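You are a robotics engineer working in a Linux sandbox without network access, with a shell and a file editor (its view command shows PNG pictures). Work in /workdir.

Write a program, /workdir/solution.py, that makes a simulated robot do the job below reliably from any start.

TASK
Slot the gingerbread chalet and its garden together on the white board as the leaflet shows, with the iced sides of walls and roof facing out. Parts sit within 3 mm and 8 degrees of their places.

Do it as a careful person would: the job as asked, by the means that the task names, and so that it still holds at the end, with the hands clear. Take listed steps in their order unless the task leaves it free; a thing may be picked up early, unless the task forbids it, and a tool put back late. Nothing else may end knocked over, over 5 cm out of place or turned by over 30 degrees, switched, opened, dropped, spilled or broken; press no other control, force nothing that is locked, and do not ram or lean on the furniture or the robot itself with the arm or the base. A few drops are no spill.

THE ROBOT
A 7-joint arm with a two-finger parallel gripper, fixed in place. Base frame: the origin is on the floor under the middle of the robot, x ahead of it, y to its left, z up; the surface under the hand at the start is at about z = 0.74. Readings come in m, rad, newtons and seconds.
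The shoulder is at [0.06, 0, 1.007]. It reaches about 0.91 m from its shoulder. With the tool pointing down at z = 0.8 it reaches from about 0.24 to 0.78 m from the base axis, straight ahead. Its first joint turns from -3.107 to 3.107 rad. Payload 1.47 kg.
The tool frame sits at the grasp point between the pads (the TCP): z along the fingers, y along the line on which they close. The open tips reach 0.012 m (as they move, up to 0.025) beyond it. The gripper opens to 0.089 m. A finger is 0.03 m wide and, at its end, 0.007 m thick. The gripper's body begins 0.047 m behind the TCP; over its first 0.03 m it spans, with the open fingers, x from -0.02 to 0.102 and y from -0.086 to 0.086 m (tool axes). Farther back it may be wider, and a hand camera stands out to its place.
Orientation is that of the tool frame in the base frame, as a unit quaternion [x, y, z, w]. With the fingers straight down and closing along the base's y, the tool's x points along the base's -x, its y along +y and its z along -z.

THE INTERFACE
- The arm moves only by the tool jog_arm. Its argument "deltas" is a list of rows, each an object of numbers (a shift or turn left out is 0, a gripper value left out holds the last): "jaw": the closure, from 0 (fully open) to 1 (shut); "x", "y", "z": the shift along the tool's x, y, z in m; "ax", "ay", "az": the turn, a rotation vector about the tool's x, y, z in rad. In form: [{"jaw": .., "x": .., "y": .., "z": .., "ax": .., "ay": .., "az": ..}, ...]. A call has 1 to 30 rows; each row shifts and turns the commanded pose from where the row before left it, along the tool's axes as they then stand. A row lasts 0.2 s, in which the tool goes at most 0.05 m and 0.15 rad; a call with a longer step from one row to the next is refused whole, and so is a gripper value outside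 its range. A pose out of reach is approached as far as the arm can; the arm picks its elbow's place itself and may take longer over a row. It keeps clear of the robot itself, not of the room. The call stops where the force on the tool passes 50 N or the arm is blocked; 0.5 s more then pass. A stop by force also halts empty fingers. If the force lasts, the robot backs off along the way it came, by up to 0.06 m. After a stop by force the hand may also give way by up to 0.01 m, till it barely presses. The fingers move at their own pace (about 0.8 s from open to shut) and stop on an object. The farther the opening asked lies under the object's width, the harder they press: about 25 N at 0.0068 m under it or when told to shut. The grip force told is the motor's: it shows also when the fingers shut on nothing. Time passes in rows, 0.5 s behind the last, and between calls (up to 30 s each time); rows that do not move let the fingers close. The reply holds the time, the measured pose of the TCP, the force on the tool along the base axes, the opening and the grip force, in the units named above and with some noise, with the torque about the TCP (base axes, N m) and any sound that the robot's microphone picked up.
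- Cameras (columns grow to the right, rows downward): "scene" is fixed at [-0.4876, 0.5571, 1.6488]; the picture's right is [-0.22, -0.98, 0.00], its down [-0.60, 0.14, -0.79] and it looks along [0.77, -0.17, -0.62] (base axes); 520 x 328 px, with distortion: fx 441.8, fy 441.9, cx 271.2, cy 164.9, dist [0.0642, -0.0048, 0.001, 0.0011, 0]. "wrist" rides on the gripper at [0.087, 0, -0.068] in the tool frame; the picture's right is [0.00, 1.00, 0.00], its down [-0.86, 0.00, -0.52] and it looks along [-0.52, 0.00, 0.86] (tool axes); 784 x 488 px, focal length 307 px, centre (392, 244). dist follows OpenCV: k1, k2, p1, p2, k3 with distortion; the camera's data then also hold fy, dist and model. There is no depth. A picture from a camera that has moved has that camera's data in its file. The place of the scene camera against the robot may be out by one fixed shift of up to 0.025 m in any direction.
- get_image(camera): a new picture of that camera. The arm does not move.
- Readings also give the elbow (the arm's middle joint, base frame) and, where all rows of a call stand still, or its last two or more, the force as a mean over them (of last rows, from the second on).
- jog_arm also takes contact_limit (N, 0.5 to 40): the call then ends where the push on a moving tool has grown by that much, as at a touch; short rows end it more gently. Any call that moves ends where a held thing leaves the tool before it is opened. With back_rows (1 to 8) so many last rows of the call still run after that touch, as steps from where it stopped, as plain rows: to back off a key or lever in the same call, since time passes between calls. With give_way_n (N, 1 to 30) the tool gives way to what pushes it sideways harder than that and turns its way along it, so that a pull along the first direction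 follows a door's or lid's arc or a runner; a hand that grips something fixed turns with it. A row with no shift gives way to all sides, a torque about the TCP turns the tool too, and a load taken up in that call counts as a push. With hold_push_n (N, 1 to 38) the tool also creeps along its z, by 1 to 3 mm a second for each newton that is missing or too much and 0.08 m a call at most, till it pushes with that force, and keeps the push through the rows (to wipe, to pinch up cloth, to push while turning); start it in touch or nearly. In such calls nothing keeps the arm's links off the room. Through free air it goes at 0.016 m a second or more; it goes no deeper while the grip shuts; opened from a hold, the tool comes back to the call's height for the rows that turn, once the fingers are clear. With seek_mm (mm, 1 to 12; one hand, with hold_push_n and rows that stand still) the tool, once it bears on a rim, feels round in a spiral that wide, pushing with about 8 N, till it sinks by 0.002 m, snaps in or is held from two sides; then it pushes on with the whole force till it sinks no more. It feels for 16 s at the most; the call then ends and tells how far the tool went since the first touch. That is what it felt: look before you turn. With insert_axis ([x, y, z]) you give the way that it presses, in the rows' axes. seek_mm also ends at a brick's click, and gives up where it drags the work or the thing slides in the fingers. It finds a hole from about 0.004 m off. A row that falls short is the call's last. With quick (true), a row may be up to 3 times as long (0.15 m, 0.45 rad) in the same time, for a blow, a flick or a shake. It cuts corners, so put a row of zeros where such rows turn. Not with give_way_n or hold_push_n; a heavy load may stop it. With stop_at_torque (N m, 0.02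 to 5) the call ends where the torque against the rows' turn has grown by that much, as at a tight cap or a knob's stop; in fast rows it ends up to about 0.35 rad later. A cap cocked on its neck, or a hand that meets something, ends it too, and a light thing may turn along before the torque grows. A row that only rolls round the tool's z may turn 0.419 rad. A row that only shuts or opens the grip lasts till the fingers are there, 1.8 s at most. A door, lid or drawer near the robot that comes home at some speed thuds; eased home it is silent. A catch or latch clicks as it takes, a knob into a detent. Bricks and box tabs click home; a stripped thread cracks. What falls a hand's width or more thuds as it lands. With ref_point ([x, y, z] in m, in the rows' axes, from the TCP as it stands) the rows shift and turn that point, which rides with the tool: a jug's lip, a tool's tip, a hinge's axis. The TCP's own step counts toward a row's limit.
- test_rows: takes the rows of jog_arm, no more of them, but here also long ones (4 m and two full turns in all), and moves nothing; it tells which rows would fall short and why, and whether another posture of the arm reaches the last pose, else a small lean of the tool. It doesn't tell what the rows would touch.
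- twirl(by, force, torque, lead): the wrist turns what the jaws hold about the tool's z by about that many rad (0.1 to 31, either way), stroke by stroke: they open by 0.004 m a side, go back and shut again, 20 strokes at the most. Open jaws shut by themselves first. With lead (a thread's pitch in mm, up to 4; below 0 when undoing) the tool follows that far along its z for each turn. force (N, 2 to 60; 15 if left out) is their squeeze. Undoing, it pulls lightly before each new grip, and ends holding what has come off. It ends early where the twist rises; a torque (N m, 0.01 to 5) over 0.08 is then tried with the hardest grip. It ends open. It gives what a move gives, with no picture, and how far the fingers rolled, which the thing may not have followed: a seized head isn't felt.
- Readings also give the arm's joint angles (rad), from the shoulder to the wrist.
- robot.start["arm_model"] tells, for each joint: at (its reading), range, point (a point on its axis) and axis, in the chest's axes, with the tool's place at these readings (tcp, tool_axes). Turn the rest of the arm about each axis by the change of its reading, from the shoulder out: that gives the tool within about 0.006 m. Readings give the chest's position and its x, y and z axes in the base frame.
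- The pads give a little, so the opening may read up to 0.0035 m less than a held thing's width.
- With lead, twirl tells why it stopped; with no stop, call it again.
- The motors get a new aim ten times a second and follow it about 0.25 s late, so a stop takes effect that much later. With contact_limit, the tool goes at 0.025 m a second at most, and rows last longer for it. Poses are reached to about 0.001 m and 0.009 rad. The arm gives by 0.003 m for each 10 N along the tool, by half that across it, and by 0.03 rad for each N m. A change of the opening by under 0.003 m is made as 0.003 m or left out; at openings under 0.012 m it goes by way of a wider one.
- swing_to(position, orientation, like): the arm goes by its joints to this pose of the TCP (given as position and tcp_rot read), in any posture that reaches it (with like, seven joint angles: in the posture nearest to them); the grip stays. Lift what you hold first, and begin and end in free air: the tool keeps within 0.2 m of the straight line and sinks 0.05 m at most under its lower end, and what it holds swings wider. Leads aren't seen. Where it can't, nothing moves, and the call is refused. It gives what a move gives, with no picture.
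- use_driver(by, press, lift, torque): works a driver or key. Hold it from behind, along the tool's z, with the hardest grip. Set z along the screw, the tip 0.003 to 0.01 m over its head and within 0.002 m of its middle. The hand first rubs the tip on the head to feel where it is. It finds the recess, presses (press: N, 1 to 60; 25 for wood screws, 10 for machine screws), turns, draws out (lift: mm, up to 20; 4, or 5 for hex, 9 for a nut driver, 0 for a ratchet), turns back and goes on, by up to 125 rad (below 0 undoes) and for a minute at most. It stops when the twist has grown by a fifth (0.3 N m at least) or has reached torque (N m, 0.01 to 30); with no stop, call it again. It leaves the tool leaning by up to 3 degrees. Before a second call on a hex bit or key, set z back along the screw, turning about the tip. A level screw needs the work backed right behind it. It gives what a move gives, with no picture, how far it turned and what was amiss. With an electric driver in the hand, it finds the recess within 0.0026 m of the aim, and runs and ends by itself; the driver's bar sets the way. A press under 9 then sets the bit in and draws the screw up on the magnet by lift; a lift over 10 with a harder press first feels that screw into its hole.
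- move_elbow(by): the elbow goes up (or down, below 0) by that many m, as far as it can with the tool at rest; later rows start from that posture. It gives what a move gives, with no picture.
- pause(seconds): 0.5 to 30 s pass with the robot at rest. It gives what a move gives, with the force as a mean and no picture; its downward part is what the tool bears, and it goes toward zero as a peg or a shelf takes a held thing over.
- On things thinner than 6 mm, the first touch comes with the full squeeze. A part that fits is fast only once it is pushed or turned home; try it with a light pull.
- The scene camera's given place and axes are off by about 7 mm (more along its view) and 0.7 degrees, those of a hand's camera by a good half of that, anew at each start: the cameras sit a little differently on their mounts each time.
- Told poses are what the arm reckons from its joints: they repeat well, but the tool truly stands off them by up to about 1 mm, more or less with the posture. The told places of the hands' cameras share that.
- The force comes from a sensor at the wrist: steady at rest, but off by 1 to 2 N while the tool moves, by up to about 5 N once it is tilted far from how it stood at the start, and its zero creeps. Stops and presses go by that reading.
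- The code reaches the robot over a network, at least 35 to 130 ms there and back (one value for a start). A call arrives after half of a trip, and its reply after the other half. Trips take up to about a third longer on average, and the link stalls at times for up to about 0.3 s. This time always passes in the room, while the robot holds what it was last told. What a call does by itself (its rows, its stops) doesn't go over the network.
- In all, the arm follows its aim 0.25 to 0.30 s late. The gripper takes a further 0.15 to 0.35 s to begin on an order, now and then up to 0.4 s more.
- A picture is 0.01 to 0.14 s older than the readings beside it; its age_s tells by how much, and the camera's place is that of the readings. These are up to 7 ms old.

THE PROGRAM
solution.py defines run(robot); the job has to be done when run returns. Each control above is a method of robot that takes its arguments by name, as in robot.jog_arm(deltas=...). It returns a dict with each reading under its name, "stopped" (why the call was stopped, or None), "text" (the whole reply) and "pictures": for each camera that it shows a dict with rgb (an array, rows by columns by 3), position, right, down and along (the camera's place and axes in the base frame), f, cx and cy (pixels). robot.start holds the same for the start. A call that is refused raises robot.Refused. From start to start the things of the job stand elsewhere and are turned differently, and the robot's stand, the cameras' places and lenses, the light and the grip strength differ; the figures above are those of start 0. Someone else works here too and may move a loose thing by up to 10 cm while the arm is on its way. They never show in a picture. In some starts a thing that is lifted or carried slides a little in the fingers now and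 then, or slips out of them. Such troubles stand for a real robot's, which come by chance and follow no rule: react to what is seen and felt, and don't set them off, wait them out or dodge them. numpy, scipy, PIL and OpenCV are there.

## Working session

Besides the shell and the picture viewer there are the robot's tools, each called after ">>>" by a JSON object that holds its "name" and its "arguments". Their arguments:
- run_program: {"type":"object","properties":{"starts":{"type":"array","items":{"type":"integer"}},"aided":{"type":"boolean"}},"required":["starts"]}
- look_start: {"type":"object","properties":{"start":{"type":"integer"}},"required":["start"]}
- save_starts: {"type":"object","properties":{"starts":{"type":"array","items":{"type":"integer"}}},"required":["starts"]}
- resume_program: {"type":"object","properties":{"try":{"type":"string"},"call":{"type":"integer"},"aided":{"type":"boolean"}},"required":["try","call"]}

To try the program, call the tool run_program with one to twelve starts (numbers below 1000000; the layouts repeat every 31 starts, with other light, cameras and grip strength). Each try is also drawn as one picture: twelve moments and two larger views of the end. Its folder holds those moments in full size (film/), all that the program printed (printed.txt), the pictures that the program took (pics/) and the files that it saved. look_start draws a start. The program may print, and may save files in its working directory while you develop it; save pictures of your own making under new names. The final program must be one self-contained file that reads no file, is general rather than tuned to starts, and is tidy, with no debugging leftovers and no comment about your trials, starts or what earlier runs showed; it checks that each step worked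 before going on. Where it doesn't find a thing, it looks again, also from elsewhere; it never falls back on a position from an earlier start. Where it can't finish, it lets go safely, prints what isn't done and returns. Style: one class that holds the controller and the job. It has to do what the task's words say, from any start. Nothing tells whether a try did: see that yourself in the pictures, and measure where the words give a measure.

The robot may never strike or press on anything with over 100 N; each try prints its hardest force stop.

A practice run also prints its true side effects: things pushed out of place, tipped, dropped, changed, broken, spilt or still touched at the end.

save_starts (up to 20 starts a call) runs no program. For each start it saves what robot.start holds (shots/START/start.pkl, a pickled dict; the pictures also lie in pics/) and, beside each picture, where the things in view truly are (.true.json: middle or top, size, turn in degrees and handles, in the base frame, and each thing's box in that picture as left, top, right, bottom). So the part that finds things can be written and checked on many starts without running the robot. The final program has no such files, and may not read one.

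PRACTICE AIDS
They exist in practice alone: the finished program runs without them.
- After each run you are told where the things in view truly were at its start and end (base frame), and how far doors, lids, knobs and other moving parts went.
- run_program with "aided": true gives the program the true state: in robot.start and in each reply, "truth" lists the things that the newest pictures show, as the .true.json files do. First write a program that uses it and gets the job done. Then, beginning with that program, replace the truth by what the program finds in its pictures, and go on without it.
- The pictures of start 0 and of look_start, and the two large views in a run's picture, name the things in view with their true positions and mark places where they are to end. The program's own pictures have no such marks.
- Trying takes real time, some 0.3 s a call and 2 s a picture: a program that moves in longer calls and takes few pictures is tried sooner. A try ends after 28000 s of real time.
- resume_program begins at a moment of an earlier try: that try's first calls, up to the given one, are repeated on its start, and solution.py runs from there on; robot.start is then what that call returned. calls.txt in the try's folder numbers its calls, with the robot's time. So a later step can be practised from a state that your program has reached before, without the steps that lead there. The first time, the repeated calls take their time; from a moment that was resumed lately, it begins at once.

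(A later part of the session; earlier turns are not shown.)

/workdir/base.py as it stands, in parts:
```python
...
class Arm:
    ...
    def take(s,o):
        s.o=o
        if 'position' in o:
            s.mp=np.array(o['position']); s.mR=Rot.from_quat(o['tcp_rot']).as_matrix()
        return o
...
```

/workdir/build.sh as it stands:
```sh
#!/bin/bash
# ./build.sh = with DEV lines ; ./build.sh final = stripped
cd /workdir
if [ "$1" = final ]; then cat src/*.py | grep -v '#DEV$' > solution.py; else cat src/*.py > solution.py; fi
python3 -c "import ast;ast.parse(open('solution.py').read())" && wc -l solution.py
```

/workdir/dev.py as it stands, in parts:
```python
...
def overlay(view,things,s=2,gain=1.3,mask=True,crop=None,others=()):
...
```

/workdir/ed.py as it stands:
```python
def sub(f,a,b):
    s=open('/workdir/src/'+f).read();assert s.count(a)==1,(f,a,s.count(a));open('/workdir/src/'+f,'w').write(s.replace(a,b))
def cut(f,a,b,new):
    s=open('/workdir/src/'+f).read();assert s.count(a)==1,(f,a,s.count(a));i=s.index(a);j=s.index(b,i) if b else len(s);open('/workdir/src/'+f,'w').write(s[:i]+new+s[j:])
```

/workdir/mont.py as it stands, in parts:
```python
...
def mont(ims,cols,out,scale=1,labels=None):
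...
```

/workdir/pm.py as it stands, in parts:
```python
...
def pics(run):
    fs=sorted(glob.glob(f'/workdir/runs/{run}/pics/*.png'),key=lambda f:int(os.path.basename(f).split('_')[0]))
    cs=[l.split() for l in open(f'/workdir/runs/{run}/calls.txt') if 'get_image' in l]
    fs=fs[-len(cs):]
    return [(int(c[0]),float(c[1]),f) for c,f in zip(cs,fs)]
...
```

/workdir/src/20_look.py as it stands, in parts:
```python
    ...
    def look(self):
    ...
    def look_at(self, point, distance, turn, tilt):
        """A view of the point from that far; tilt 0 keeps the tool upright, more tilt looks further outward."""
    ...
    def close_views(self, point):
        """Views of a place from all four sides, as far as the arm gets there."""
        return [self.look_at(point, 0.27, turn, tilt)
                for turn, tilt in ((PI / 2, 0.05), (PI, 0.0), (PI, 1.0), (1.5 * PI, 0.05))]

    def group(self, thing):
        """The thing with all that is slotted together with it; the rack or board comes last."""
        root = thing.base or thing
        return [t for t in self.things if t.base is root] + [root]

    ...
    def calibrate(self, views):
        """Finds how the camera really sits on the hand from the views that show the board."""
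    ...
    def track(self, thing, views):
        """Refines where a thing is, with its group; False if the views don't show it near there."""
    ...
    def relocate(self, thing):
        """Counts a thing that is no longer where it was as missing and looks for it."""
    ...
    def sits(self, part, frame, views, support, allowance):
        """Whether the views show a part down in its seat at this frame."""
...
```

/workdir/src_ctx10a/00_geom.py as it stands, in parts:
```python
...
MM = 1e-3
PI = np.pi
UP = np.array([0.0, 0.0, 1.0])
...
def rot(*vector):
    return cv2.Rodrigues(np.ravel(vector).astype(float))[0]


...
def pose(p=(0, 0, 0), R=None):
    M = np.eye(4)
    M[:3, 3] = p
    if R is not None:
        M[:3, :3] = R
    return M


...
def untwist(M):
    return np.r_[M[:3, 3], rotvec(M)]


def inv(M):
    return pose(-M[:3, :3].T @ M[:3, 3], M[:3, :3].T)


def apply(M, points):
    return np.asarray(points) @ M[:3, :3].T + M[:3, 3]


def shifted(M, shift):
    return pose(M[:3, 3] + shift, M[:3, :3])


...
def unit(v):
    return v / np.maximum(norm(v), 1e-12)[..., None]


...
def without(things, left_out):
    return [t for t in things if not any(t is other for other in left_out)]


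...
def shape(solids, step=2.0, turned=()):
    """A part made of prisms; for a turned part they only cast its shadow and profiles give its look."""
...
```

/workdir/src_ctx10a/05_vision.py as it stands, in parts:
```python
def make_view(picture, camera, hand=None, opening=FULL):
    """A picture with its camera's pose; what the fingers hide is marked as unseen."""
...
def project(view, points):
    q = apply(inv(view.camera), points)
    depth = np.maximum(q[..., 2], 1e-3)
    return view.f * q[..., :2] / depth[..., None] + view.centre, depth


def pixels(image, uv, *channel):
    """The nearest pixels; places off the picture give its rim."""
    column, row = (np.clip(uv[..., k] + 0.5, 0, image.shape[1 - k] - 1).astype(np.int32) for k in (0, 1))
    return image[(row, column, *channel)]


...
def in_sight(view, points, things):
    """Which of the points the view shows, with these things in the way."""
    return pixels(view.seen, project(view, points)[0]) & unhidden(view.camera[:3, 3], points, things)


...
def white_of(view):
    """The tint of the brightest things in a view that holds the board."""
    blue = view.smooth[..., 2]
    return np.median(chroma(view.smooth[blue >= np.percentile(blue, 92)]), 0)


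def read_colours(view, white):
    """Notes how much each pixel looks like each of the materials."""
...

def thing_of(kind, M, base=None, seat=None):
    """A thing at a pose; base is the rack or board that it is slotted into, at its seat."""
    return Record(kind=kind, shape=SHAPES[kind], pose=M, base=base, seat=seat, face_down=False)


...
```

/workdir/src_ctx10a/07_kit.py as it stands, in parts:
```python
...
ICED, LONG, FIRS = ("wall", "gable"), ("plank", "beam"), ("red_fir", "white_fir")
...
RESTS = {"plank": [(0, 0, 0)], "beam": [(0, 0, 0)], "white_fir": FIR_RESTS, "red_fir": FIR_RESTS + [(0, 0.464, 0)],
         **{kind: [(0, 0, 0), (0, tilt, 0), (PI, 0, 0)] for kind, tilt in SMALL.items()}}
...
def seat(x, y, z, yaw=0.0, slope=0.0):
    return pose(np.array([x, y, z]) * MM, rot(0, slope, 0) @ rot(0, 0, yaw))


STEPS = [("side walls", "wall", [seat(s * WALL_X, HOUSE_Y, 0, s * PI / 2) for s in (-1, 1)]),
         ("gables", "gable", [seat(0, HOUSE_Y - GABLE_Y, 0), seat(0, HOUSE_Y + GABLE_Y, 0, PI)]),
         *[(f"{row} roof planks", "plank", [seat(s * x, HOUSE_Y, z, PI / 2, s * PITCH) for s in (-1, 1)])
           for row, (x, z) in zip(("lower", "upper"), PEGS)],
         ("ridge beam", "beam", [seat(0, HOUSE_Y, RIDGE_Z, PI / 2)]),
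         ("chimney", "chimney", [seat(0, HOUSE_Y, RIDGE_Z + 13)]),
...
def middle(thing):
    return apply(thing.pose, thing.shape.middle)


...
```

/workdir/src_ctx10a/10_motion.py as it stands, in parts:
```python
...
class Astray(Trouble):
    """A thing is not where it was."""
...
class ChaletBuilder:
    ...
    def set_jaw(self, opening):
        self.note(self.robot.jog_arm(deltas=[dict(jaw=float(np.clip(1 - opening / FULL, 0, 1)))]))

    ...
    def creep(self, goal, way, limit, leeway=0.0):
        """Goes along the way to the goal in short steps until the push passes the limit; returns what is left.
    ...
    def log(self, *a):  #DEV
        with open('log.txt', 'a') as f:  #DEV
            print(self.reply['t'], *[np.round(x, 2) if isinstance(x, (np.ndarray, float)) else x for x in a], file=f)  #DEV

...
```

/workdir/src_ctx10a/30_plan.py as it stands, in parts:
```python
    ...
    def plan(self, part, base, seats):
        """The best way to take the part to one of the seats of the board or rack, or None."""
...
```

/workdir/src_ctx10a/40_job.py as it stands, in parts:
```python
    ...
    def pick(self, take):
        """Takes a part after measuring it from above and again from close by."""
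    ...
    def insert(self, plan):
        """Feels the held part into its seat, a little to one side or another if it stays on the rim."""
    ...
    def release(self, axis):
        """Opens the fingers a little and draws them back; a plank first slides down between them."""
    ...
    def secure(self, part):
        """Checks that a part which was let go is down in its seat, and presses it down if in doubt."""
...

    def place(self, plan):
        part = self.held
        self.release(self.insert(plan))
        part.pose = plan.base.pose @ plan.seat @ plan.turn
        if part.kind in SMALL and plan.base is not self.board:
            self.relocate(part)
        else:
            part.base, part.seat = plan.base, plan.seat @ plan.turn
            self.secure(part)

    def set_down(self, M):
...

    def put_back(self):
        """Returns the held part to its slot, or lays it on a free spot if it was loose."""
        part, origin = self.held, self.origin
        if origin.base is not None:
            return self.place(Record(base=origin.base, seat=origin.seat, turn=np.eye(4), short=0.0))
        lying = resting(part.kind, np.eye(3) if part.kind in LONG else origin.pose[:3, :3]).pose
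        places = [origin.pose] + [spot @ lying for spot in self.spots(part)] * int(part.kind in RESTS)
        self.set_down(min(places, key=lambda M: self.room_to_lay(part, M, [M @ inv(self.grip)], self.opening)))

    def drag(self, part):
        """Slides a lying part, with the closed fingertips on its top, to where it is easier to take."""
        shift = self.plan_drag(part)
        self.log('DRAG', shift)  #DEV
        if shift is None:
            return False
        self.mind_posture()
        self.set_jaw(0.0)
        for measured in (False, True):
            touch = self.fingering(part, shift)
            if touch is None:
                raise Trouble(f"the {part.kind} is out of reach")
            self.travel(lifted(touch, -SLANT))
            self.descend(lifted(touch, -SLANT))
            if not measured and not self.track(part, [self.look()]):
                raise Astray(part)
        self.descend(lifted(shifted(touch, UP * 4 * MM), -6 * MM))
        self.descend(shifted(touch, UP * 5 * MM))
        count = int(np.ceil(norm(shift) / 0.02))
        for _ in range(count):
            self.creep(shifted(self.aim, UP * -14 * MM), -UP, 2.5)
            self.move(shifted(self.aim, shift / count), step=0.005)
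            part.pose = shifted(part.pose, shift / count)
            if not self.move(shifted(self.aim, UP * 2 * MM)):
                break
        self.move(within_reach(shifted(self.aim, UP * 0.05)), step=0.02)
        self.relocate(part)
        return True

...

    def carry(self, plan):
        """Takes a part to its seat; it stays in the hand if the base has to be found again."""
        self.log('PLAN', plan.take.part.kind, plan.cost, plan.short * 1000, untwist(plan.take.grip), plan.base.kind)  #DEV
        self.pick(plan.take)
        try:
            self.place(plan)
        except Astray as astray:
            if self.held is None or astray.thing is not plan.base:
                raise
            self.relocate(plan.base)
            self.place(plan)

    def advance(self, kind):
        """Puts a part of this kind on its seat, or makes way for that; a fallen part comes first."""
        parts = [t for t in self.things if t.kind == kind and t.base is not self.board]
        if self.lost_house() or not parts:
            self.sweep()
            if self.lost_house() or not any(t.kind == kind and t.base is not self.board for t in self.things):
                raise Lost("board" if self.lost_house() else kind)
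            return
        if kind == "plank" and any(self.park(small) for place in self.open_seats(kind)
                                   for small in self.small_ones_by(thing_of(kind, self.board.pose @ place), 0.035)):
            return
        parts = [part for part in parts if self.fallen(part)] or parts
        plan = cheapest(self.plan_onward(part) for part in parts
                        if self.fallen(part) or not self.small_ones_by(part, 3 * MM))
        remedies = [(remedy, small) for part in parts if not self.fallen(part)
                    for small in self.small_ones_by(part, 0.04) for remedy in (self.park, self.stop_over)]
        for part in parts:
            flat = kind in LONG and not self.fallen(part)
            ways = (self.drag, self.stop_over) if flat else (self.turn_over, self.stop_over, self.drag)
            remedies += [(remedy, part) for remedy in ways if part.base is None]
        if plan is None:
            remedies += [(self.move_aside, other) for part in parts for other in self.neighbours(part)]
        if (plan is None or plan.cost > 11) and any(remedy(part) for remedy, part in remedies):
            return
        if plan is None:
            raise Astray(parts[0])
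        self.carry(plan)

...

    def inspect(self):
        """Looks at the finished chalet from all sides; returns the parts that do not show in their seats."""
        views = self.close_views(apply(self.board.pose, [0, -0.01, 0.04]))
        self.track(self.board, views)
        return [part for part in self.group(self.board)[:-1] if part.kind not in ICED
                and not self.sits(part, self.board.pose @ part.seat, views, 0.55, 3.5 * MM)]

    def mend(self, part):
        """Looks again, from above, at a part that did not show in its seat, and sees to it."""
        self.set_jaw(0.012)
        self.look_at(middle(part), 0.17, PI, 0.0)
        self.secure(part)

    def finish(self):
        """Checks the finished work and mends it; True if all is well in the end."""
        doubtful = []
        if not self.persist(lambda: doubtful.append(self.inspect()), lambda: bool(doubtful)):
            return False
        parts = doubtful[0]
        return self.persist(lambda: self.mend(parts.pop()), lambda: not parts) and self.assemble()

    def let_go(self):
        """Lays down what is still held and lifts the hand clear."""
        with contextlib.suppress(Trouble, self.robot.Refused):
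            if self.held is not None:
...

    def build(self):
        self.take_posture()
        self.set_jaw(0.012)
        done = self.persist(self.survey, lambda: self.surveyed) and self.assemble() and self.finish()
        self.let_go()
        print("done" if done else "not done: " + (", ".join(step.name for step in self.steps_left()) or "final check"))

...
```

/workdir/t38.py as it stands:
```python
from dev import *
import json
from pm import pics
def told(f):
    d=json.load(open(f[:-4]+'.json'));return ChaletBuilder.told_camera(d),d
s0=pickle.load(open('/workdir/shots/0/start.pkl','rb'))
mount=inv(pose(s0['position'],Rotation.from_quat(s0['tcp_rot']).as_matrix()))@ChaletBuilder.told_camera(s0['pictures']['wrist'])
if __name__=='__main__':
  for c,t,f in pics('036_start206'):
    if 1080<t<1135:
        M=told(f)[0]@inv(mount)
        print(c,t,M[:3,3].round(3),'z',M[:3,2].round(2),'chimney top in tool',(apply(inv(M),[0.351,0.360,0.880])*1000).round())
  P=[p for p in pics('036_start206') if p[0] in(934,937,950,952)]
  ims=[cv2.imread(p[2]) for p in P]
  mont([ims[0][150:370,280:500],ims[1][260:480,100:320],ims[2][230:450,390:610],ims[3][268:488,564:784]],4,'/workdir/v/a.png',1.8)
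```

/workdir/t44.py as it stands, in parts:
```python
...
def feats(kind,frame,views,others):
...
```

```bash
cd /workdir; python3 - <<'E'
exec(open('ed.py').read())
sub('05_vision.py','''def thing_of(kind, M''','''def colour_share(thing, views, others):
    """How much of what the views show of a thing has the colours that it should have."""
    points, normals = np.moveaxis(thing.shape.faces, 1, 0)
    points, normals = apply(thing.pose, points + 0.2 * MM * normals), normals @ thing.pose[:3, :3].T
    looks = []
    for view in views:
        shown = ((unit(view.camera[:3, 3] - points) * normals).sum(1) > 0.2) & in_sight(view, points, [thing] + others)
        looks += list(pixels(view.looks, project(view, points[shown])[0], thing.shape.face_colours[shown]))
    return sum(looks) / max(len(looks), 1)


def thing_of(kind, M''')
cut('40_job.py','    def inspect(self):','    def finish(self):','''    def inspect(self):
        """Looks at the chalet from all sides; returns the parts that do not show in their seats.

        The icing of the roof has edges enough to pass for a chimney, so that has to show its colours too."""
        views = self.close_views(apply(self.board.pose, [0, -0.01, 0.04]))
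        self.track(self.board, views)

        def shows(part):
            support = 0.55 if part.kind == "plank" else 0.65
            return (self.sits(part, self.board.pose @ part.seat, views, support, 3.5 * MM)
                    and (part.kind != "chimney" or colour_share(part, views, without(self.things, [part])) > 0.47))

        return [part for part in self.group(self.board)[:-1] if part.kind not in ICED and not shows(part)]

    def mend(self, part):
        """Sees to a part that did not show in its seat; it is astray if it still does not show there then."""
        self.set_jaw(0.012)
        self.look_at(middle(part), 0.17, PI, 0.0)
        self.secure(part)
        if part.kind != "plank" and any(doubtful is part for doubtful in self.inspect()):
            part.base, part.seat = None, None
            raise Astray(part)

''')
sub('40_job.py','''    def place(self, plan):
        part = self.held
        self.release(self.insert(plan))
''','''    def place(self, plan):
        """Puts the held part on its seat; it stays in the hand if the board or rack has to be found again."""
        part = self.held
        try:
            axis = self.insert(plan)
        except Astray:
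            self.relocate(plan.base)
            axis = self.insert(plan)
        self.release(axis)
''')
s=open('src/40_job.py').read();i=s.index('    def carry(self, plan):');j=s.index('    def advance(self');print(s[i:j])
i=s.index('    def put_back(self');j=s.index('    def drag(self');print(s[i:j])
i=s.index('    def finish(self');j=s.index('    def build(self');print(s[i:j])
E
```

```text
    def carry(self, plan):
        """Takes a part to its seat; it stays in the hand if the base has to be found again."""
        self.log('PLAN', plan.take.part.kind, plan.cost, plan.short * 1000, untwist(plan.take.grip), plan.base.kind)  #DEV
        self.pick(plan.take)
        try:
            self.place(plan)
        except Astray as astray:
            if self.held is None or astray.thing is not plan.base:
                raise
            self.relocate(plan.base)
            self.place(plan)


    def put_back(self):
        """Returns the held part to its slot, or lays it on a free spot if it was loose."""
        part, origin = self.held, self.origin
        if origin.base is not None:
            return self.place(Record(base=origin.base, seat=origin.seat, turn=np.eye(4), short=0.0))
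        lying = resting(part.kind, np.eye(3) if part.kind in LONG else origin.pose[:3, :3]).pose
        places = [origin.pose] + [spot @ lying for spot in self.spots(part)] * int(part.kind in RESTS)
        self.set_down(min(places, key=lambda M: self.room_to_lay(part, M, [M @ inv(self.grip)], self.opening)))


    def finish(self):
        """Checks the finished work and mends it; True if all is well in the end."""
        doubtful = []
        if not self.persist(lambda: doubtful.append(self.inspect()), lambda: bool(doubtful)):
            return False
        parts = doubtful[0]
        return self.persist(lambda: self.mend(parts.pop()), lambda: not parts) and self.assemble()

    def let_go(self):
        """Lays down what is still held and lifts the hand clear."""
        with contextlib.suppress(Trouble, self.robot.Refused):
            if self.held is not None:
                self.put_back()
        with contextlib.suppress(Trouble, self.robot.Refused):
            if self.held is not None:
                self.creep(shifted(self.aim, UP * (self.table - self.aim[2, 3])), -UP, 1.0)
                self.release(UP)
            self.back_off()
```

```bash
cd /workdir; python3 - <<'E'
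exec(open('ed.py').read())
cut('40_job.py','    def carry(self, plan):','    def advance(self','''    def carry(self, plan):
        self.log('PLAN', plan.take.part.kind, plan.cost, plan.short * 1000, untwist(plan.take.grip), plan.base.kind)  #DEV
        self.pick(plan.take)
        self.place(plan)

''')
sub('40_job.py','''        """Returns the held part to its slot, or lays it on a free spot if it was loose."""
        part, origin = self.held, self.origin
        if origin.base is not None:
            return self.place(Record(base=origin.base, seat=origin.seat, turn=np.eye(4), short=0.0))
''','''        """Returns the held part to its slot, or lays it on a free spot if it was loose or did not go back before."""
        part, origin = self.held, self.origin
        if origin.base is not None:
            slot = Record(base=origin.base, seat=origin.seat, turn=np.eye(4), short=0.0)
            origin.base = None if part.kind in RESTS else origin.base
            return self.place(slot)
''')
sub('40_job.py','''            if self.held is not None:
                self.creep(shifted(self.aim, UP * (self.table''','''            if self.held is not None and self.squeeze > 0.8:
                self.creep(shifted(self.aim, UP * (self.table''')
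sub('40_job.py','''            return (self.sits(part''','''            self.log('  share', part.kind, colour_share(part, views, without(self.things, [part])))  #DEV
            return (self.sits(part''')
E
cat > t46.py <<'E'
from t38 import *
from t44 import feats
BOARD={200:(.443,.076,-89),201:(.298,.338,-146),202:(.415,.302,-143),203:(.329,.428,-45),204:(.325,.299,-52),205:(.23,.402,-42),206:(.334,.341,-43),207:(.386,-.081,-99),208:(.423,.063,-89),209:(.461,.373,-46),210:(.377,.357,-46),211:(.287,.383,140)}
def picture(f):
    cam,d=told(f);d['rgb']=cv2.imread(f)[...,::-1].copy();return cam,d
def rebuild(n,run='036'):
    P=[p for p in pics(f'{run}_start{n}') if 'wrist' in p[2]]
    x,y,a=BOARD[n];B=thing_of('board',pose([x,y,.756],rot(0,0,np.radians(a))))
    me=ChaletBuilder.__new__(ChaletBuilder);me.board=B;me.things=[B];me.mount_error=np.eye(4);me.log=lambda *a:None;me.versus=lambda t:''
    def view(p,opening=.012):
        cam,d=picture(p[2]);v=make_view(d,cam@me.mount_error,cam@inv(mount),opening);v.tool=cam@inv(mount)
        return v
    V=[view(p) for p in P[:8]];me.white=white_of(V[0]);me.calibrate(V)
    me.view=lambda p,opening=.012:read_colours(view(p,opening),me.white);me.P=P
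    return me
if __name__=='__main__':
  for n in range(200,211):
    me=rebuild(n)
    for name,kind,seats in STEPS:
        for s in seats: me.things.append(thing_of(kind,me.board.pose@s,me.board,s))
    V=[me.view(p) for p in me.P[-4:]];me.close_views=lambda p:V
    bad=me.inspect();c=[t for t in me.things if t.kind=='chimney'][0]
    print(n,[t.kind for t in bad],'share',round(colour_share(c,V,without(me.things,[c])),2),'support',' '.join('%.2f'%feats(t.kind,t.pose,V,without(me.things,[t]))['support'] for t in me.things[5:]),flush=True)
E
python3 t46.py
```

```text
200 [] share 0.58 support 0.95 0.87 0.94 0.87 0.97 0.89 0.89 0.86 0.87 0.82 0.90
201 ['chimney', 'toadstool'] share 0.35 support 0.92 0.96 0.90 0.90 0.84 0.68 0.92 0.99 0.86 0.92 0.00
202 [] share 0.6 support 0.88 0.83 0.82 0.83 0.82 0.70 0.84 0.84 0.82 0.86 0.84
203 [] share 0.65 support 0.95 0.87 0.95 0.93 0.97 0.89 0.93 0.73 0.89 0.73 0.86
204 [] share 0.55 support 0.91 0.76 0.91 0.85 0.97 0.78 0.86 0.70 0.85 0.65 0.86
205 [] share 0.65 support 0.91 0.78 0.90 0.89 0.97 0.79 0.89 0.78 0.93 0.69 0.80
206 ['chimney'] share 0.26 support 0.94 0.88 0.93 0.92 0.97 0.57 0.90 0.78 0.93 0.82 0.87
207 [] share 0.61 support 0.90 0.91 0.93 0.93 0.97 0.83 0.80 0.95 0.83 0.87 0.77
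208 [] share 0.57 support 0.95 0.88 0.96 0.95 0.98 0.85 0.86 0.76 0.79 0.83 0.83
209 [] share 0.63 support 0.94 0.91 0.88 0.93 0.98 0.87 0.85 0.87 0.79 0.85 0.91
210 [] share 0.6 support 0.89 0.79 0.87 0.83 0.93 0.86 0.76 0.83 0.87 0.81 0.76
```

```bash
cd /workdir; python3 - <<'E'
exec(open('ed.py').read())
sub('40_job.py','''            support = 0.55 if part.kind == "plank" else 0.65
''','')
sub('40_job.py','views, support, 3.5 * MM)\n                    and','views, 0.55, 3.5 * MM)\n                    and')
sub('40_job.py','''        """Sees to a part that did not show in its seat; it is astray if it still does not show there then."""''','''        """Sees to a part that did not show in its seat.

        From above the roof may pass for the chimney, and by touch one half of a fir for both; these get a second look."""''')
sub('40_job.py','''if part.kind != "plank" and any(doubtful''','''if part.kind in ("chimney", "white_fir") and any(doubtful''')
E
python3 - <<'E'
from t46 import *
me=rebuild(201)
print([(p[0],p[1]) for p in me.P[-9:]])
for name,kind,seats in STEPS:
    for s in seats: me.things.append(thing_of(kind,me.board.pose@s,me.board,s))
for sl in (slice(-5,-1),slice(-6,-2)):
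    V=[me.view(p) for p in me.P[sl]];me.close_views=lambda p:V
    bad=me.inspect();c=[t for t in me.things if t.kind=='chimney'][0]
    print([t.kind for t in bad],'share',round(colour_share(c,V,without(me.things,[c])),2),'support',' '.join('%.2f'%feats(t.kind,t.pose,V,without(me.things,[t]))['support'] for t in me.things[5:]),flush=True)
mont([overlay(me.view(p),me.things,1,1.6,False)[60:400,200:600] for p in me.P[-5:-1]],4,'v/a.png')
E
```

```text
[(1458, 1893.4), (1460, 1895.7), (1462, 1900.3), (1465, 1915.4), (1467, 1919.2), (1478, 1934.9), (1480, 1936.3), (1503, 1958.5), (1506, 1962.0)]
['chimney'] share 0.18 support 0.93 0.95 0.90 0.90 0.81 0.60 0.93 0.95 0.86 0.91 0.90
['chimney'] share 0.07 support 0.93 0.96 0.90 0.93 0.83 0.61 0.93 0.93 0.88 0.90 0.90
```

View /workdir/v/a.png

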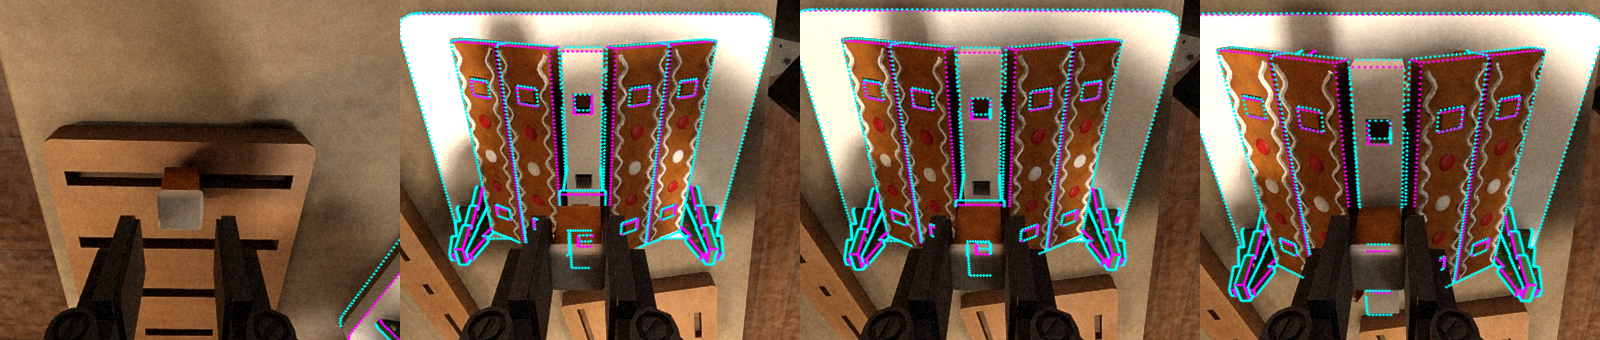

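```bash
cd /workdir; python3 - <<'E'
from t46 import *
me=rebuild(201)
seat_=me.board.pose@STEPS[5][2][0];ims=[];lab=[]
for p in me.P:
    if p[1]<1000: continue
    v=me.view(p);uv,d=project(v,apply(seat_,[0,0,.012]))
    rel=(apply(inv(v.tool),apply(seat_,[0,0,.028]))*1000).round().astype(int)
    if 0<uv[0]<784 and 0<uv[1]<488 and d<.35 and p[1]<1800:
        s=d/.2;im=cv2.getRectSubPix(np.clip(v.rgb[...,::-1]*1.5,0,255).astype(np.uint8),(int(150/s),int(150/s)),tuple(map(float,uv)))
        ims.append(cv2.resize(im,(130,130)));lab.append(int(p[1]))
    if 1100<p[1]<1500: print(p[0],p[1],rel,end='; ')
mont(ims,12,'v/a.png',1,lab)
E
```

```text
886 1113.7 [-107   87  -57]; 889 1116.9 [-101   89  -10]; 892 1123.2 [-298 -213    0]; 894 1126.6 [-288 -214  -58]; 906 1144.8 [ 80  86 105]; 908 1151.2 [100  86 -23]; 939 1181.7 [106  87 -50]; 942 1185.5 [98 86 -2]; 945 1191.9 [-223 -212   54]; 947 1195.8 [-223 -214  -18]; 956 1207.9 [-87 -97 102]; 958 1212.3 [-88 -96  33]; 1038 1287.4 [-87 -97 -37]; 1041 1291.5 [-87 -97  13]; 1044 1295.2 [ -84 -212   50]; 1046 1299.0 [ -82 -214  -18]; 1056 1312.5 [-88  96 100]; 1058 1316.8 [-89  98  35]; 1141 1395.1 [-87  98 -36]; 1144 1399.0 [-88  97  15]; 1147 1406.4 [  7 293  52]; 1149 1411.2 [ -9 293 -39]; 1160 1426.1 [-80  60  87]; 1162 1432.4 [-105   59  -42]; 1187 1456.1 [-110   60  -69]; 1190 1459.9 [-101   60  -20]; 1192 1465.9 [-17  12  81]; 1194 1469.9 [-66  30  80]; 1196 1472.3 [-15  32  86]; 1198 1477.2 [-80 -13  77]; 1201 1485.1 [-2 -1 60]; 1202 1485.3 [-2 -1 60]; 
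```

View /workdir/v/a.png

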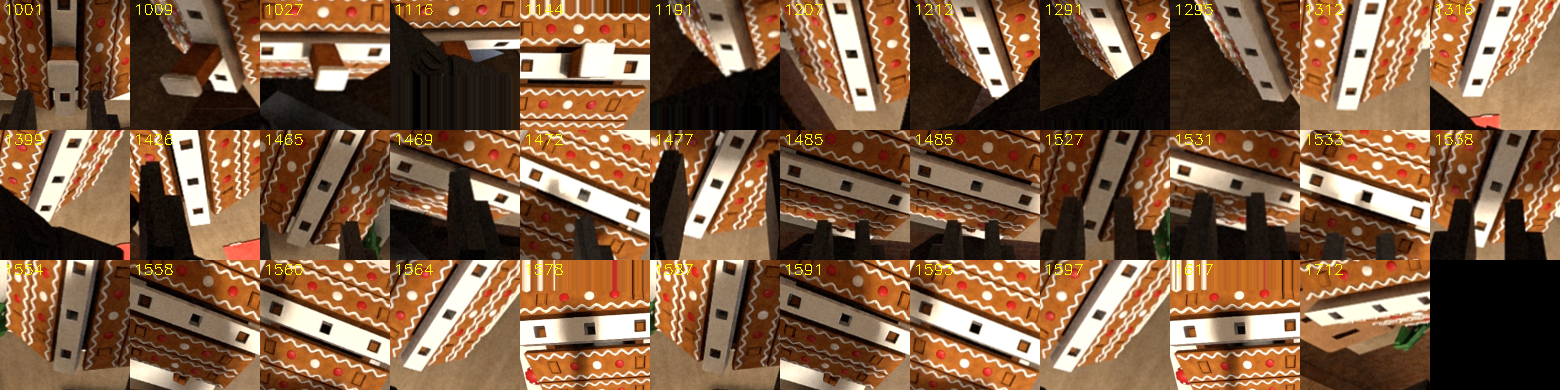

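```bash
cd /workdir; ./build.sh; grep -v '#DEV$' solution.py | awk 'length>120'
```

```text
2207 solution.py
        From above the roof may pass for the chimney, and by touch one half of a fir for both; these get a second look."""
```

>>> {"name": "run_program", "arguments": {"starts": [206,211,201,154,170,149], "aided": true}}

```text
start 206: the program ran to its end; ended at 3227 s after 2240 calls; force stops 0; side effects: ginger fir cross broken; picture: runs/038_start206/film.png
truly, at the start (base frame, m): gingerbread board middle [0.334, 0.342, 0.748], turned -43.0 degrees; gingerbread side wall middle [0.088, 0.465, 0.783], turned -56.0 degrees; gingerbread gable middle [0.162, 0.515, 0.798], turned -56.0 degrees; gingerbread side wall middle [0.125, 0.49, 0.783], turned -56.0 degrees; gingerbread gable middle [0.199, 0.541, 0.798], turned -56.0 degrees; gingerbread roof plank middle [0.306, 0.17, 0.744], turned -131.0 degrees; gingerbread roof plank middle [0.443, 0.079, 0.744], turned 24.0 degrees; gingerbread roof plank middle [0.495, 0.185, 0.744], turned 46.0 degrees; gingerbread roof plank middle [0.598, 0.325, 0.744], turned -154.0 degrees; sugar ridge beam middle [0.625, 0.165, 0.746], turned 36.0 degrees; red-dotted fir half middle [0.267, 0.638, 0.789], turned -44.0 degrees; white-dotted fir half middle [0.317, 0.589, 0.784], turned -44.0 degrees; red-dotted fir half middle [0.367, 0.54, 0.789], turned -44.0 degrees; white-dotted fir half middle [0.417, 0.491, 0.784], turned -44.0 degrees; gingerbread chimney middle [0.262, 0.19, 0.767], turned -164.0 degrees; marzipan toadstool middle [0.659, 0.238, 0.759], turned -110.0 degrees
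truly, at the end (base frame, m): gingerbread board middle [0.334, 0.342, 0.748], turned -43.0 degrees; gingerbread side wall middle [0.317, 0.391, 0.777], turned -133.0 degrees; gingerbread gable middle [0.322, 0.329, 0.802], turned -43.0 degrees; gingerbread side wall middle [0.384, 0.328, 0.777], turned 47.0 degrees; gingerbread gable middle [0.379, 0.39, 0.802], turned 137.0 degrees; gingerbread roof plank middle [0.37, 0.341, 0.834], turned -43.0 degrees; gingerbread roof plank middle [0.31, 0.397, 0.819], turned -43.0 degrees; gingerbread roof plank middle [0.391, 0.322, 0.819], turned 137.0 degrees; gingerbread roof plank middle [0.331, 0.378, 0.834], turned -43.0 degrees; sugar ridge beam middle [0.351, 0.36, 0.845], turned -43.0 degrees; red-dotted fir half middle [0.362, 0.23, 0.783], turned -43.0 degrees; white-dotted fir half middle [0.496, 0.185, 0.743], turned -143.0 degrees; red-dotted fir half middle [0.221, 0.363, 0.783], turned -43.0 degrees; white-dotted fir half middle [0.417, 0.491, 0.784], turned -44.0 degrees; gingerbread chimney middle [0.351, 0.36, 0.862], turned 137.0 degrees; marzipan toadstool middle [0.659, 0.238, 0.759], turned -110.0 degrees
the plank slipped out of the fingers
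the plank is not where it was
the white_fir slipped out of the fingers
the white_fir is not where it was
not done: white-dotted fir halves, toadstool

start 211: the program ran to its end; ended at 2161 s after 1701 calls; force stops 0; side effects: none; picture: runs/038_start211/film.png
truly, at the start (base frame, m): gingerbread board middle [0.287, 0.383, 0.748], turned 140.0 degrees; gingerbread side wall middle [0.047, 0.501, 0.783], turned -43.0 degrees; gingerbread gable middle [0.108, 0.567, 0.798], turned -43.0 degrees; gingerbread side wall middle [0.078, 0.534, 0.783], turned -43.0 degrees; gingerbread gable middle [0.139, 0.6, 0.798], turned -43.0 degrees; gingerbread roof plank middle [0.428, 0.129, 0.744], turned 32.0 degrees; gingerbread roof plank middle [0.461, 0.193, 0.744], turned 39.0 degrees; gingerbread roof plank middle [0.49, 0.266, 0.744], turned 49.0 degrees; gingerbread roof plank middle [0.533, 0.314, 0.744], turned 37.0 degrees; sugar ridge beam middle [0.617, 0.389, 0.746], turned -66.0 degrees; red-dotted fir half middle [0.329, 0.673, 0.789], turned -49.0 degrees; white-dotted fir half middle [0.376, 0.62, 0.784], turned -49.0 degrees; red-dotted fir half middle [0.422, 0.568, 0.789], turned -49.0 degrees; white-dotted fir half middle [0.468, 0.515, 0.784], turned -49.0 degrees; gingerbread chimney middle [0.36, 0.72, 0.75], turned 43.0 degrees; marzipan toadstool middle [0.463, 0.388, 0.759], turned 91.0 degrees
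truly, at the end (base frame, m): gingerbread board middle [0.287, 0.383, 0.748], turned 140.0 degrees; gingerbread side wall middle [0.236, 0.394, 0.777], turned -130.0 degrees; gingerbread gable middle [0.298, 0.396, 0.802], turned 140.0 degrees; gingerbread side wall middle [0.306, 0.334, 0.777], turned 50.0 degrees; gingerbread gable middle [0.244, 0.332, 0.802], turned -40.0 degrees; gingerbread roof plank middle [0.292, 0.346, 0.834], turned -40.0 degrees; gingerbread roof plank middle [0.251, 0.381, 0.834], turned -40.0 degrees; gingerbread roof plank middle [0.313, 0.327, 0.819], turned 140.0 degrees; gingerbread roof plank middle [0.229, 0.4, 0.819], turned -40.0 degrees; sugar ridge beam middle [0.272, 0.364, 0.845], turned -40.0 degrees; red-dotted fir half middle [0.253, 0.493, 0.783], turned 140.0 degrees; white-dotted fir half middle [0.253, 0.494, 0.788], turned -130.0 degrees; red-dotted fir half middle [0.401, 0.368, 0.783], turned 140.0 degrees; white-dotted fir half middle [0.4, 0.368, 0.788], turned 49.0 degrees; gingerbread chimney middle [0.273, 0.365, 0.86], turned -130.0 degrees; marzipan toadstool middle [0.453, 0.441, 0.75], turned 140.0 degrees
the chimney is not where it was
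the white_fir slipped out of the fingers
the toadstool is not where it was
the toadstool is not where it was
the toadstool is not where it was
the toadstool is not where it was
the toadstool is not where it was
the toadstool is not where it was
the toadstool is not where it was
not done: toadstool

start 201: the program ran to its end; ended at 1703 s after 1367 calls; force stops 0; side effects: none; picture: runs/038_start201/film.png
truly, at the start (base frame, m): gingerbread board middle [0.298, 0.339, 0.748], turned -146.0 degrees; gingerbread side wall middle [0.054, 0.459, 0.783], turned -45.0 degrees; gingerbread gable middle [0.117, 0.523, 0.798], turned -45.0 degrees; gingerbread side wall middle [0.085, 0.491, 0.783], turned -45.0 degrees; gingerbread gable middle [0.149, 0.555, 0.798], turned -45.0 degrees; gingerbread roof plank middle [0.397, 0.078, 0.744], turned 45.0 degrees; gingerbread roof plank middle [0.458, 0.139, 0.744], turned 43.0 degrees; gingerbread roof plank middle [0.501, 0.183, 0.744], turned 38.0 degrees; gingerbread roof plank middle [0.535, 0.279, 0.744], turned 37.0 degrees; sugar ridge beam middle [0.611, 0.351, 0.746], turned -3.0 degrees; red-dotted fir half middle [0.252, 0.675, 0.789], turned -44.0 degrees; white-dotted fir half middle [0.302, 0.626, 0.784], turned -44.0 degrees; red-dotted fir half middle [0.352, 0.577, 0.789], turned -44.0 degrees; white-dotted fir half middle [0.402, 0.528, 0.784], turned -44.0 degrees; gingerbread chimney middle [0.654, 0.257, 0.759], turned -134.0 degrees; marzipan toadstool middle [0.419, 0.142, 0.759], turned 66.0 degrees
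truly, at the end (base frame, m): gingerbread board middle [0.298, 0.339, 0.748], turned -146.0 degrees; gingerbread side wall middle [0.35, 0.343, 0.777], turned 124.0 degrees; gingerbread gable middle [0.288, 0.353, 0.802], turned -146.0 degrees; gingerbread side wall middle [0.273, 0.292, 0.777], turned -56.0 degrees; gingerbread gable middle [0.335, 0.283, 0.802], turned 34.0 degrees; gingerbread roof plank middle [0.334, 0.333, 0.834], turned -146.0 degrees; gingerbread roof plank middle [0.289, 0.302, 0.834], turned 34.0 degrees; gingerbread roof plank middle [0.358, 0.349, 0.819], turned -146.0 degrees; gingerbread roof plank middle [0.265, 0.287, 0.819], turned 34.0 degrees; sugar ridge beam middle [0.311, 0.318, 0.845], turned -146.0 degrees; red-dotted fir half middle [0.182, 0.335, 0.783], turned -146.0 degrees; white-dotted fir half middle [0.343, 0.444, 0.788], turned -56.0 degrees; red-dotted fir half middle [0.343, 0.444, 0.783], turned -146.0 degrees; white-dotted fir half middle [0.183, 0.335, 0.788], turned -56.0 degrees; gingerbread chimney middle [0.311, 0.318, 0.862], turned 34.0 degrees; marzipan toadstool middle [0.227, 0.378, 0.766], turned 160.0 degrees
the plank does not go in
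the plank is not where it was
done

start 154: the program ran to its end; ended at 1431 s after 1099 calls; force stops 0; side effects: none; picture: runs/038_start154/film.png
truly, at the start (base frame, m): gingerbread board middle [0.477, 0.297, 0.748], turned -45.0 degrees; gingerbread side wall middle [0.276, 0.479, 0.783], turned -45.0 degrees; gingerbread gable middle [0.34, 0.543, 0.798], turned -45.0 degrees; gingerbread side wall middle [0.308, 0.511, 0.783], turned -45.0 degrees; gingerbread gable middle [0.371, 0.574, 0.798], turned -45.0 degrees; gingerbread roof plank middle [0.564, 0.059, 0.744], turned -113.0 degrees; gingerbread roof plank middle [0.619, 0.114, 0.744], turned 45.0 degrees; gingerbread roof plank middle [0.667, 0.17, 0.744], turned 45.0 degrees; gingerbread roof plank middle [0.796, 0.253, 0.744], turned 54.0 degrees; sugar ridge beam middle [0.787, 0.158, 0.746], turned -125.0 degrees; red-dotted fir half middle [0.448, 0.617, 0.789], turned -48.0 degrees; white-dotted fir half middle [0.494, 0.564, 0.784], turned -48.0 degrees; red-dotted fir half middle [0.541, 0.512, 0.789], turned -48.0 degrees; white-dotted fir half middle [0.587, 0.459, 0.784], turned -48.0 degrees; gingerbread chimney middle [0.577, 0.416, 0.759], turned -134.0 degrees; marzipan toadstool middle [0.672, 0.255, 0.759], turned 138.0 degrees
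truly, at the end (base frame, m): gingerbread board middle [0.477, 0.297, 0.748], turned -45.0 degrees; gingerbread side wall middle [0.527, 0.282, 0.777], turned 45.0 degrees; gingerbread gable middle [0.465, 0.285, 0.802], turned -45.0 degrees; gingerbread side wall middle [0.463, 0.347, 0.777], turned -135.0 degrees; gingerbread gable middle [0.525, 0.344, 0.802], turned 135.0 degrees; gingerbread roof plank middle [0.476, 0.334, 0.834], turned -45.0 degrees; gingerbread roof plank middle [0.534, 0.275, 0.819], turned 135.0 degrees; gingerbread roof plank middle [0.456, 0.355, 0.819], turned 135.0 degrees; gingerbread roof plank middle [0.514, 0.296, 0.834], turned 135.0 degrees; sugar ridge beam middle [0.495, 0.314, 0.845], turned -45.0 degrees; red-dotted fir half middle [0.501, 0.184, 0.783], turned 135.0 degrees; white-dotted fir half middle [0.501, 0.184, 0.788], turned -135.0 degrees; red-dotted fir half middle [0.364, 0.322, 0.783], turned -45.0 degrees; white-dotted fir half middle [0.364, 0.322, 0.788], turned -135.0 degrees; gingerbread chimney middle [0.495, 0.315, 0.862], turned 135.0 degrees; marzipan toadstool middle [0.451, 0.22, 0.766], turned 93.0 degrees
the chimney is not where it was
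the red_fir slipped out of the fingers
the red_fir slipped out of the fingers
done

start 170: the program ran to its end; ended at 1197 s after 1004 calls; force stops 0; side effects: none; picture: runs/038_start170/film.png
truly, at the start (base frame, m): gingerbread board middle [0.298, 0.339, 0.748], turned -146.0 degrees; gingerbread side wall middle [0.054, 0.459, 0.783], turned -45.0 degrees; gingerbread gable middle [0.117, 0.523, 0.798], turned -45.0 degrees; gingerbread side wall middle [0.085, 0.491, 0.783], turned -45.0 degrees; gingerbread gable middle [0.149, 0.555, 0.798], turned -45.0 degrees; gingerbread roof plank middle [0.397, 0.078, 0.744], turned 45.0 degrees; gingerbread roof plank middle [0.458, 0.139, 0.744], turned 43.0 degrees; gingerbread roof plank middle [0.501, 0.183, 0.744], turned 38.0 degrees; gingerbread roof plank middle [0.535, 0.279, 0.744], turned 37.0 degrees; sugar ridge beam middle [0.611, 0.351, 0.746], turned -3.0 degrees; red-dotted fir half middle [0.252, 0.675, 0.789], turned -44.0 degrees; white-dotted fir half middle [0.302, 0.626, 0.784], turned -44.0 degrees; red-dotted fir half middle [0.352, 0.577, 0.789], turned -44.0 degrees; white-dotted fir half middle [0.402, 0.528, 0.784], turned -44.0 degrees; gingerbread chimney middle [0.654, 0.257, 0.759], turned -134.0 degrees; marzipan toadstool middle [0.419, 0.142, 0.759], turned 66.0 degrees
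truly, at the end (base frame, m): gingerbread board middle [0.298, 0.339, 0.748], turned -146.0 degrees; gingerbread side wall middle [0.349, 0.344, 0.777], turned 124.0 degrees; gingerbread gable middle [0.288, 0.353, 0.802], turned -146.0 degrees; gingerbread side wall middle [0.273, 0.292, 0.777], turned -56.0 degrees; gingerbread gable middle [0.335, 0.283, 0.802], turned 34.0 degrees; gingerbread roof plank middle [0.334, 0.333, 0.834], turned -146.0 degrees; gingerbread roof plank middle [0.289, 0.303, 0.834], turned 34.0 degrees; gingerbread roof plank middle [0.265, 0.287, 0.819], turned -146.0 degrees; gingerbread roof plank middle [0.357, 0.349, 0.819], turned -146.0 degrees; sugar ridge beam middle [0.311, 0.318, 0.845], turned -146.0 degrees; red-dotted fir half middle [0.183, 0.336, 0.783], turned -146.0 degrees; white-dotted fir half middle [0.344, 0.444, 0.788], turned -56.0 degrees; red-dotted fir half middle [0.344, 0.444, 0.783], turned -146.0 degrees; white-dotted fir half middle [0.183, 0.336, 0.788], turned 124.0 degrees; gingerbread chimney middle [0.312, 0.318, 0.862], turned 34.0 degrees; marzipan toadstool middle [0.228, 0.378, 0.766], turned 73.0 degrees
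done

start 149: the program ran to its end; ended at 1732 s after 1570 calls; force stops 0; side effects: none; picture: runs/038_start149/film.png
truly, at the start (base frame, m): gingerbread board middle [0.287, 0.383, 0.748], turned 140.0 degrees; gingerbread side wall middle [0.047, 0.501, 0.783], turned -43.0 degrees; gingerbread gable middle [0.108, 0.567, 0.798], turned -43.0 degrees; gingerbread side wall middle [0.078, 0.534, 0.783], turned -43.0 degrees; gingerbread gable middle [0.139, 0.6, 0.798], turned -43.0 degrees; gingerbread roof plank middle [0.428, 0.129, 0.744], turned 32.0 degrees; gingerbread roof plank middle [0.461, 0.193, 0.744], turned 39.0 degrees; gingerbread roof plank middle [0.49, 0.266, 0.744], turned 49.0 degrees; gingerbread roof plank middle [0.533, 0.314, 0.744], turned 37.0 degrees; sugar ridge beam middle [0.617, 0.389, 0.746], turned -66.0 degrees; red-dotted fir half middle [0.329, 0.673, 0.789], turned -49.0 degrees; white-dotted fir half middle [0.376, 0.62, 0.784], turned -49.0 degrees; red-dotted fir half middle [0.422, 0.568, 0.789], turned -49.0 degrees; white-dotted fir half middle [0.468, 0.515, 0.784], turned -49.0 degrees; gingerbread chimney middle [0.36, 0.72, 0.75], turned 43.0 degrees; marzipan toadstool middle [0.463, 0.388, 0.759], turned 91.0 degrees
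truly, at the end (base frame, m): gingerbread board middle [0.287, 0.383, 0.748], turned 140.0 degrees; gingerbread side wall middle [0.236, 0.394, 0.777], turned -130.0 degrees; gingerbread gable middle [0.298, 0.397, 0.802], turned 140.0 degrees; gingerbread gable middle [0.244, 0.333, 0.802], turned -40.0 degrees; gingerbread roof plank middle [0.313, 0.329, 0.819], turned -40.0 degrees; gingerbread roof plank middle [0.291, 0.348, 0.834], turned -40.0 degrees; gingerbread roof plank middle [0.25, 0.383, 0.834], turned -40.0 degrees; gingerbread roof plank middle [0.228, 0.401, 0.819], turned -40.0 degrees; sugar ridge beam middle [0.271, 0.365, 0.845], turned -40.0 degrees; red-dotted fir half middle [0.253, 0.493, 0.783], turned 140.0 degrees; white-dotted fir half middle [0.252, 0.493, 0.788], turned -130.0 degrees; red-dotted fir half middle [0.401, 0.369, 0.783], turned 140.0 degrees; white-dotted fir half middle [0.401, 0.368, 0.788], turned -130.0 degrees; gingerbread chimney middle [0.271, 0.365, 0.862], turned -130.0 degrees; marzipan toadstool middle [0.306, 0.462, 0.766], turned 172.0 degrees; wall holder middle [0.093, 0.55, 0.751], turned -43.0 degrees
done
```

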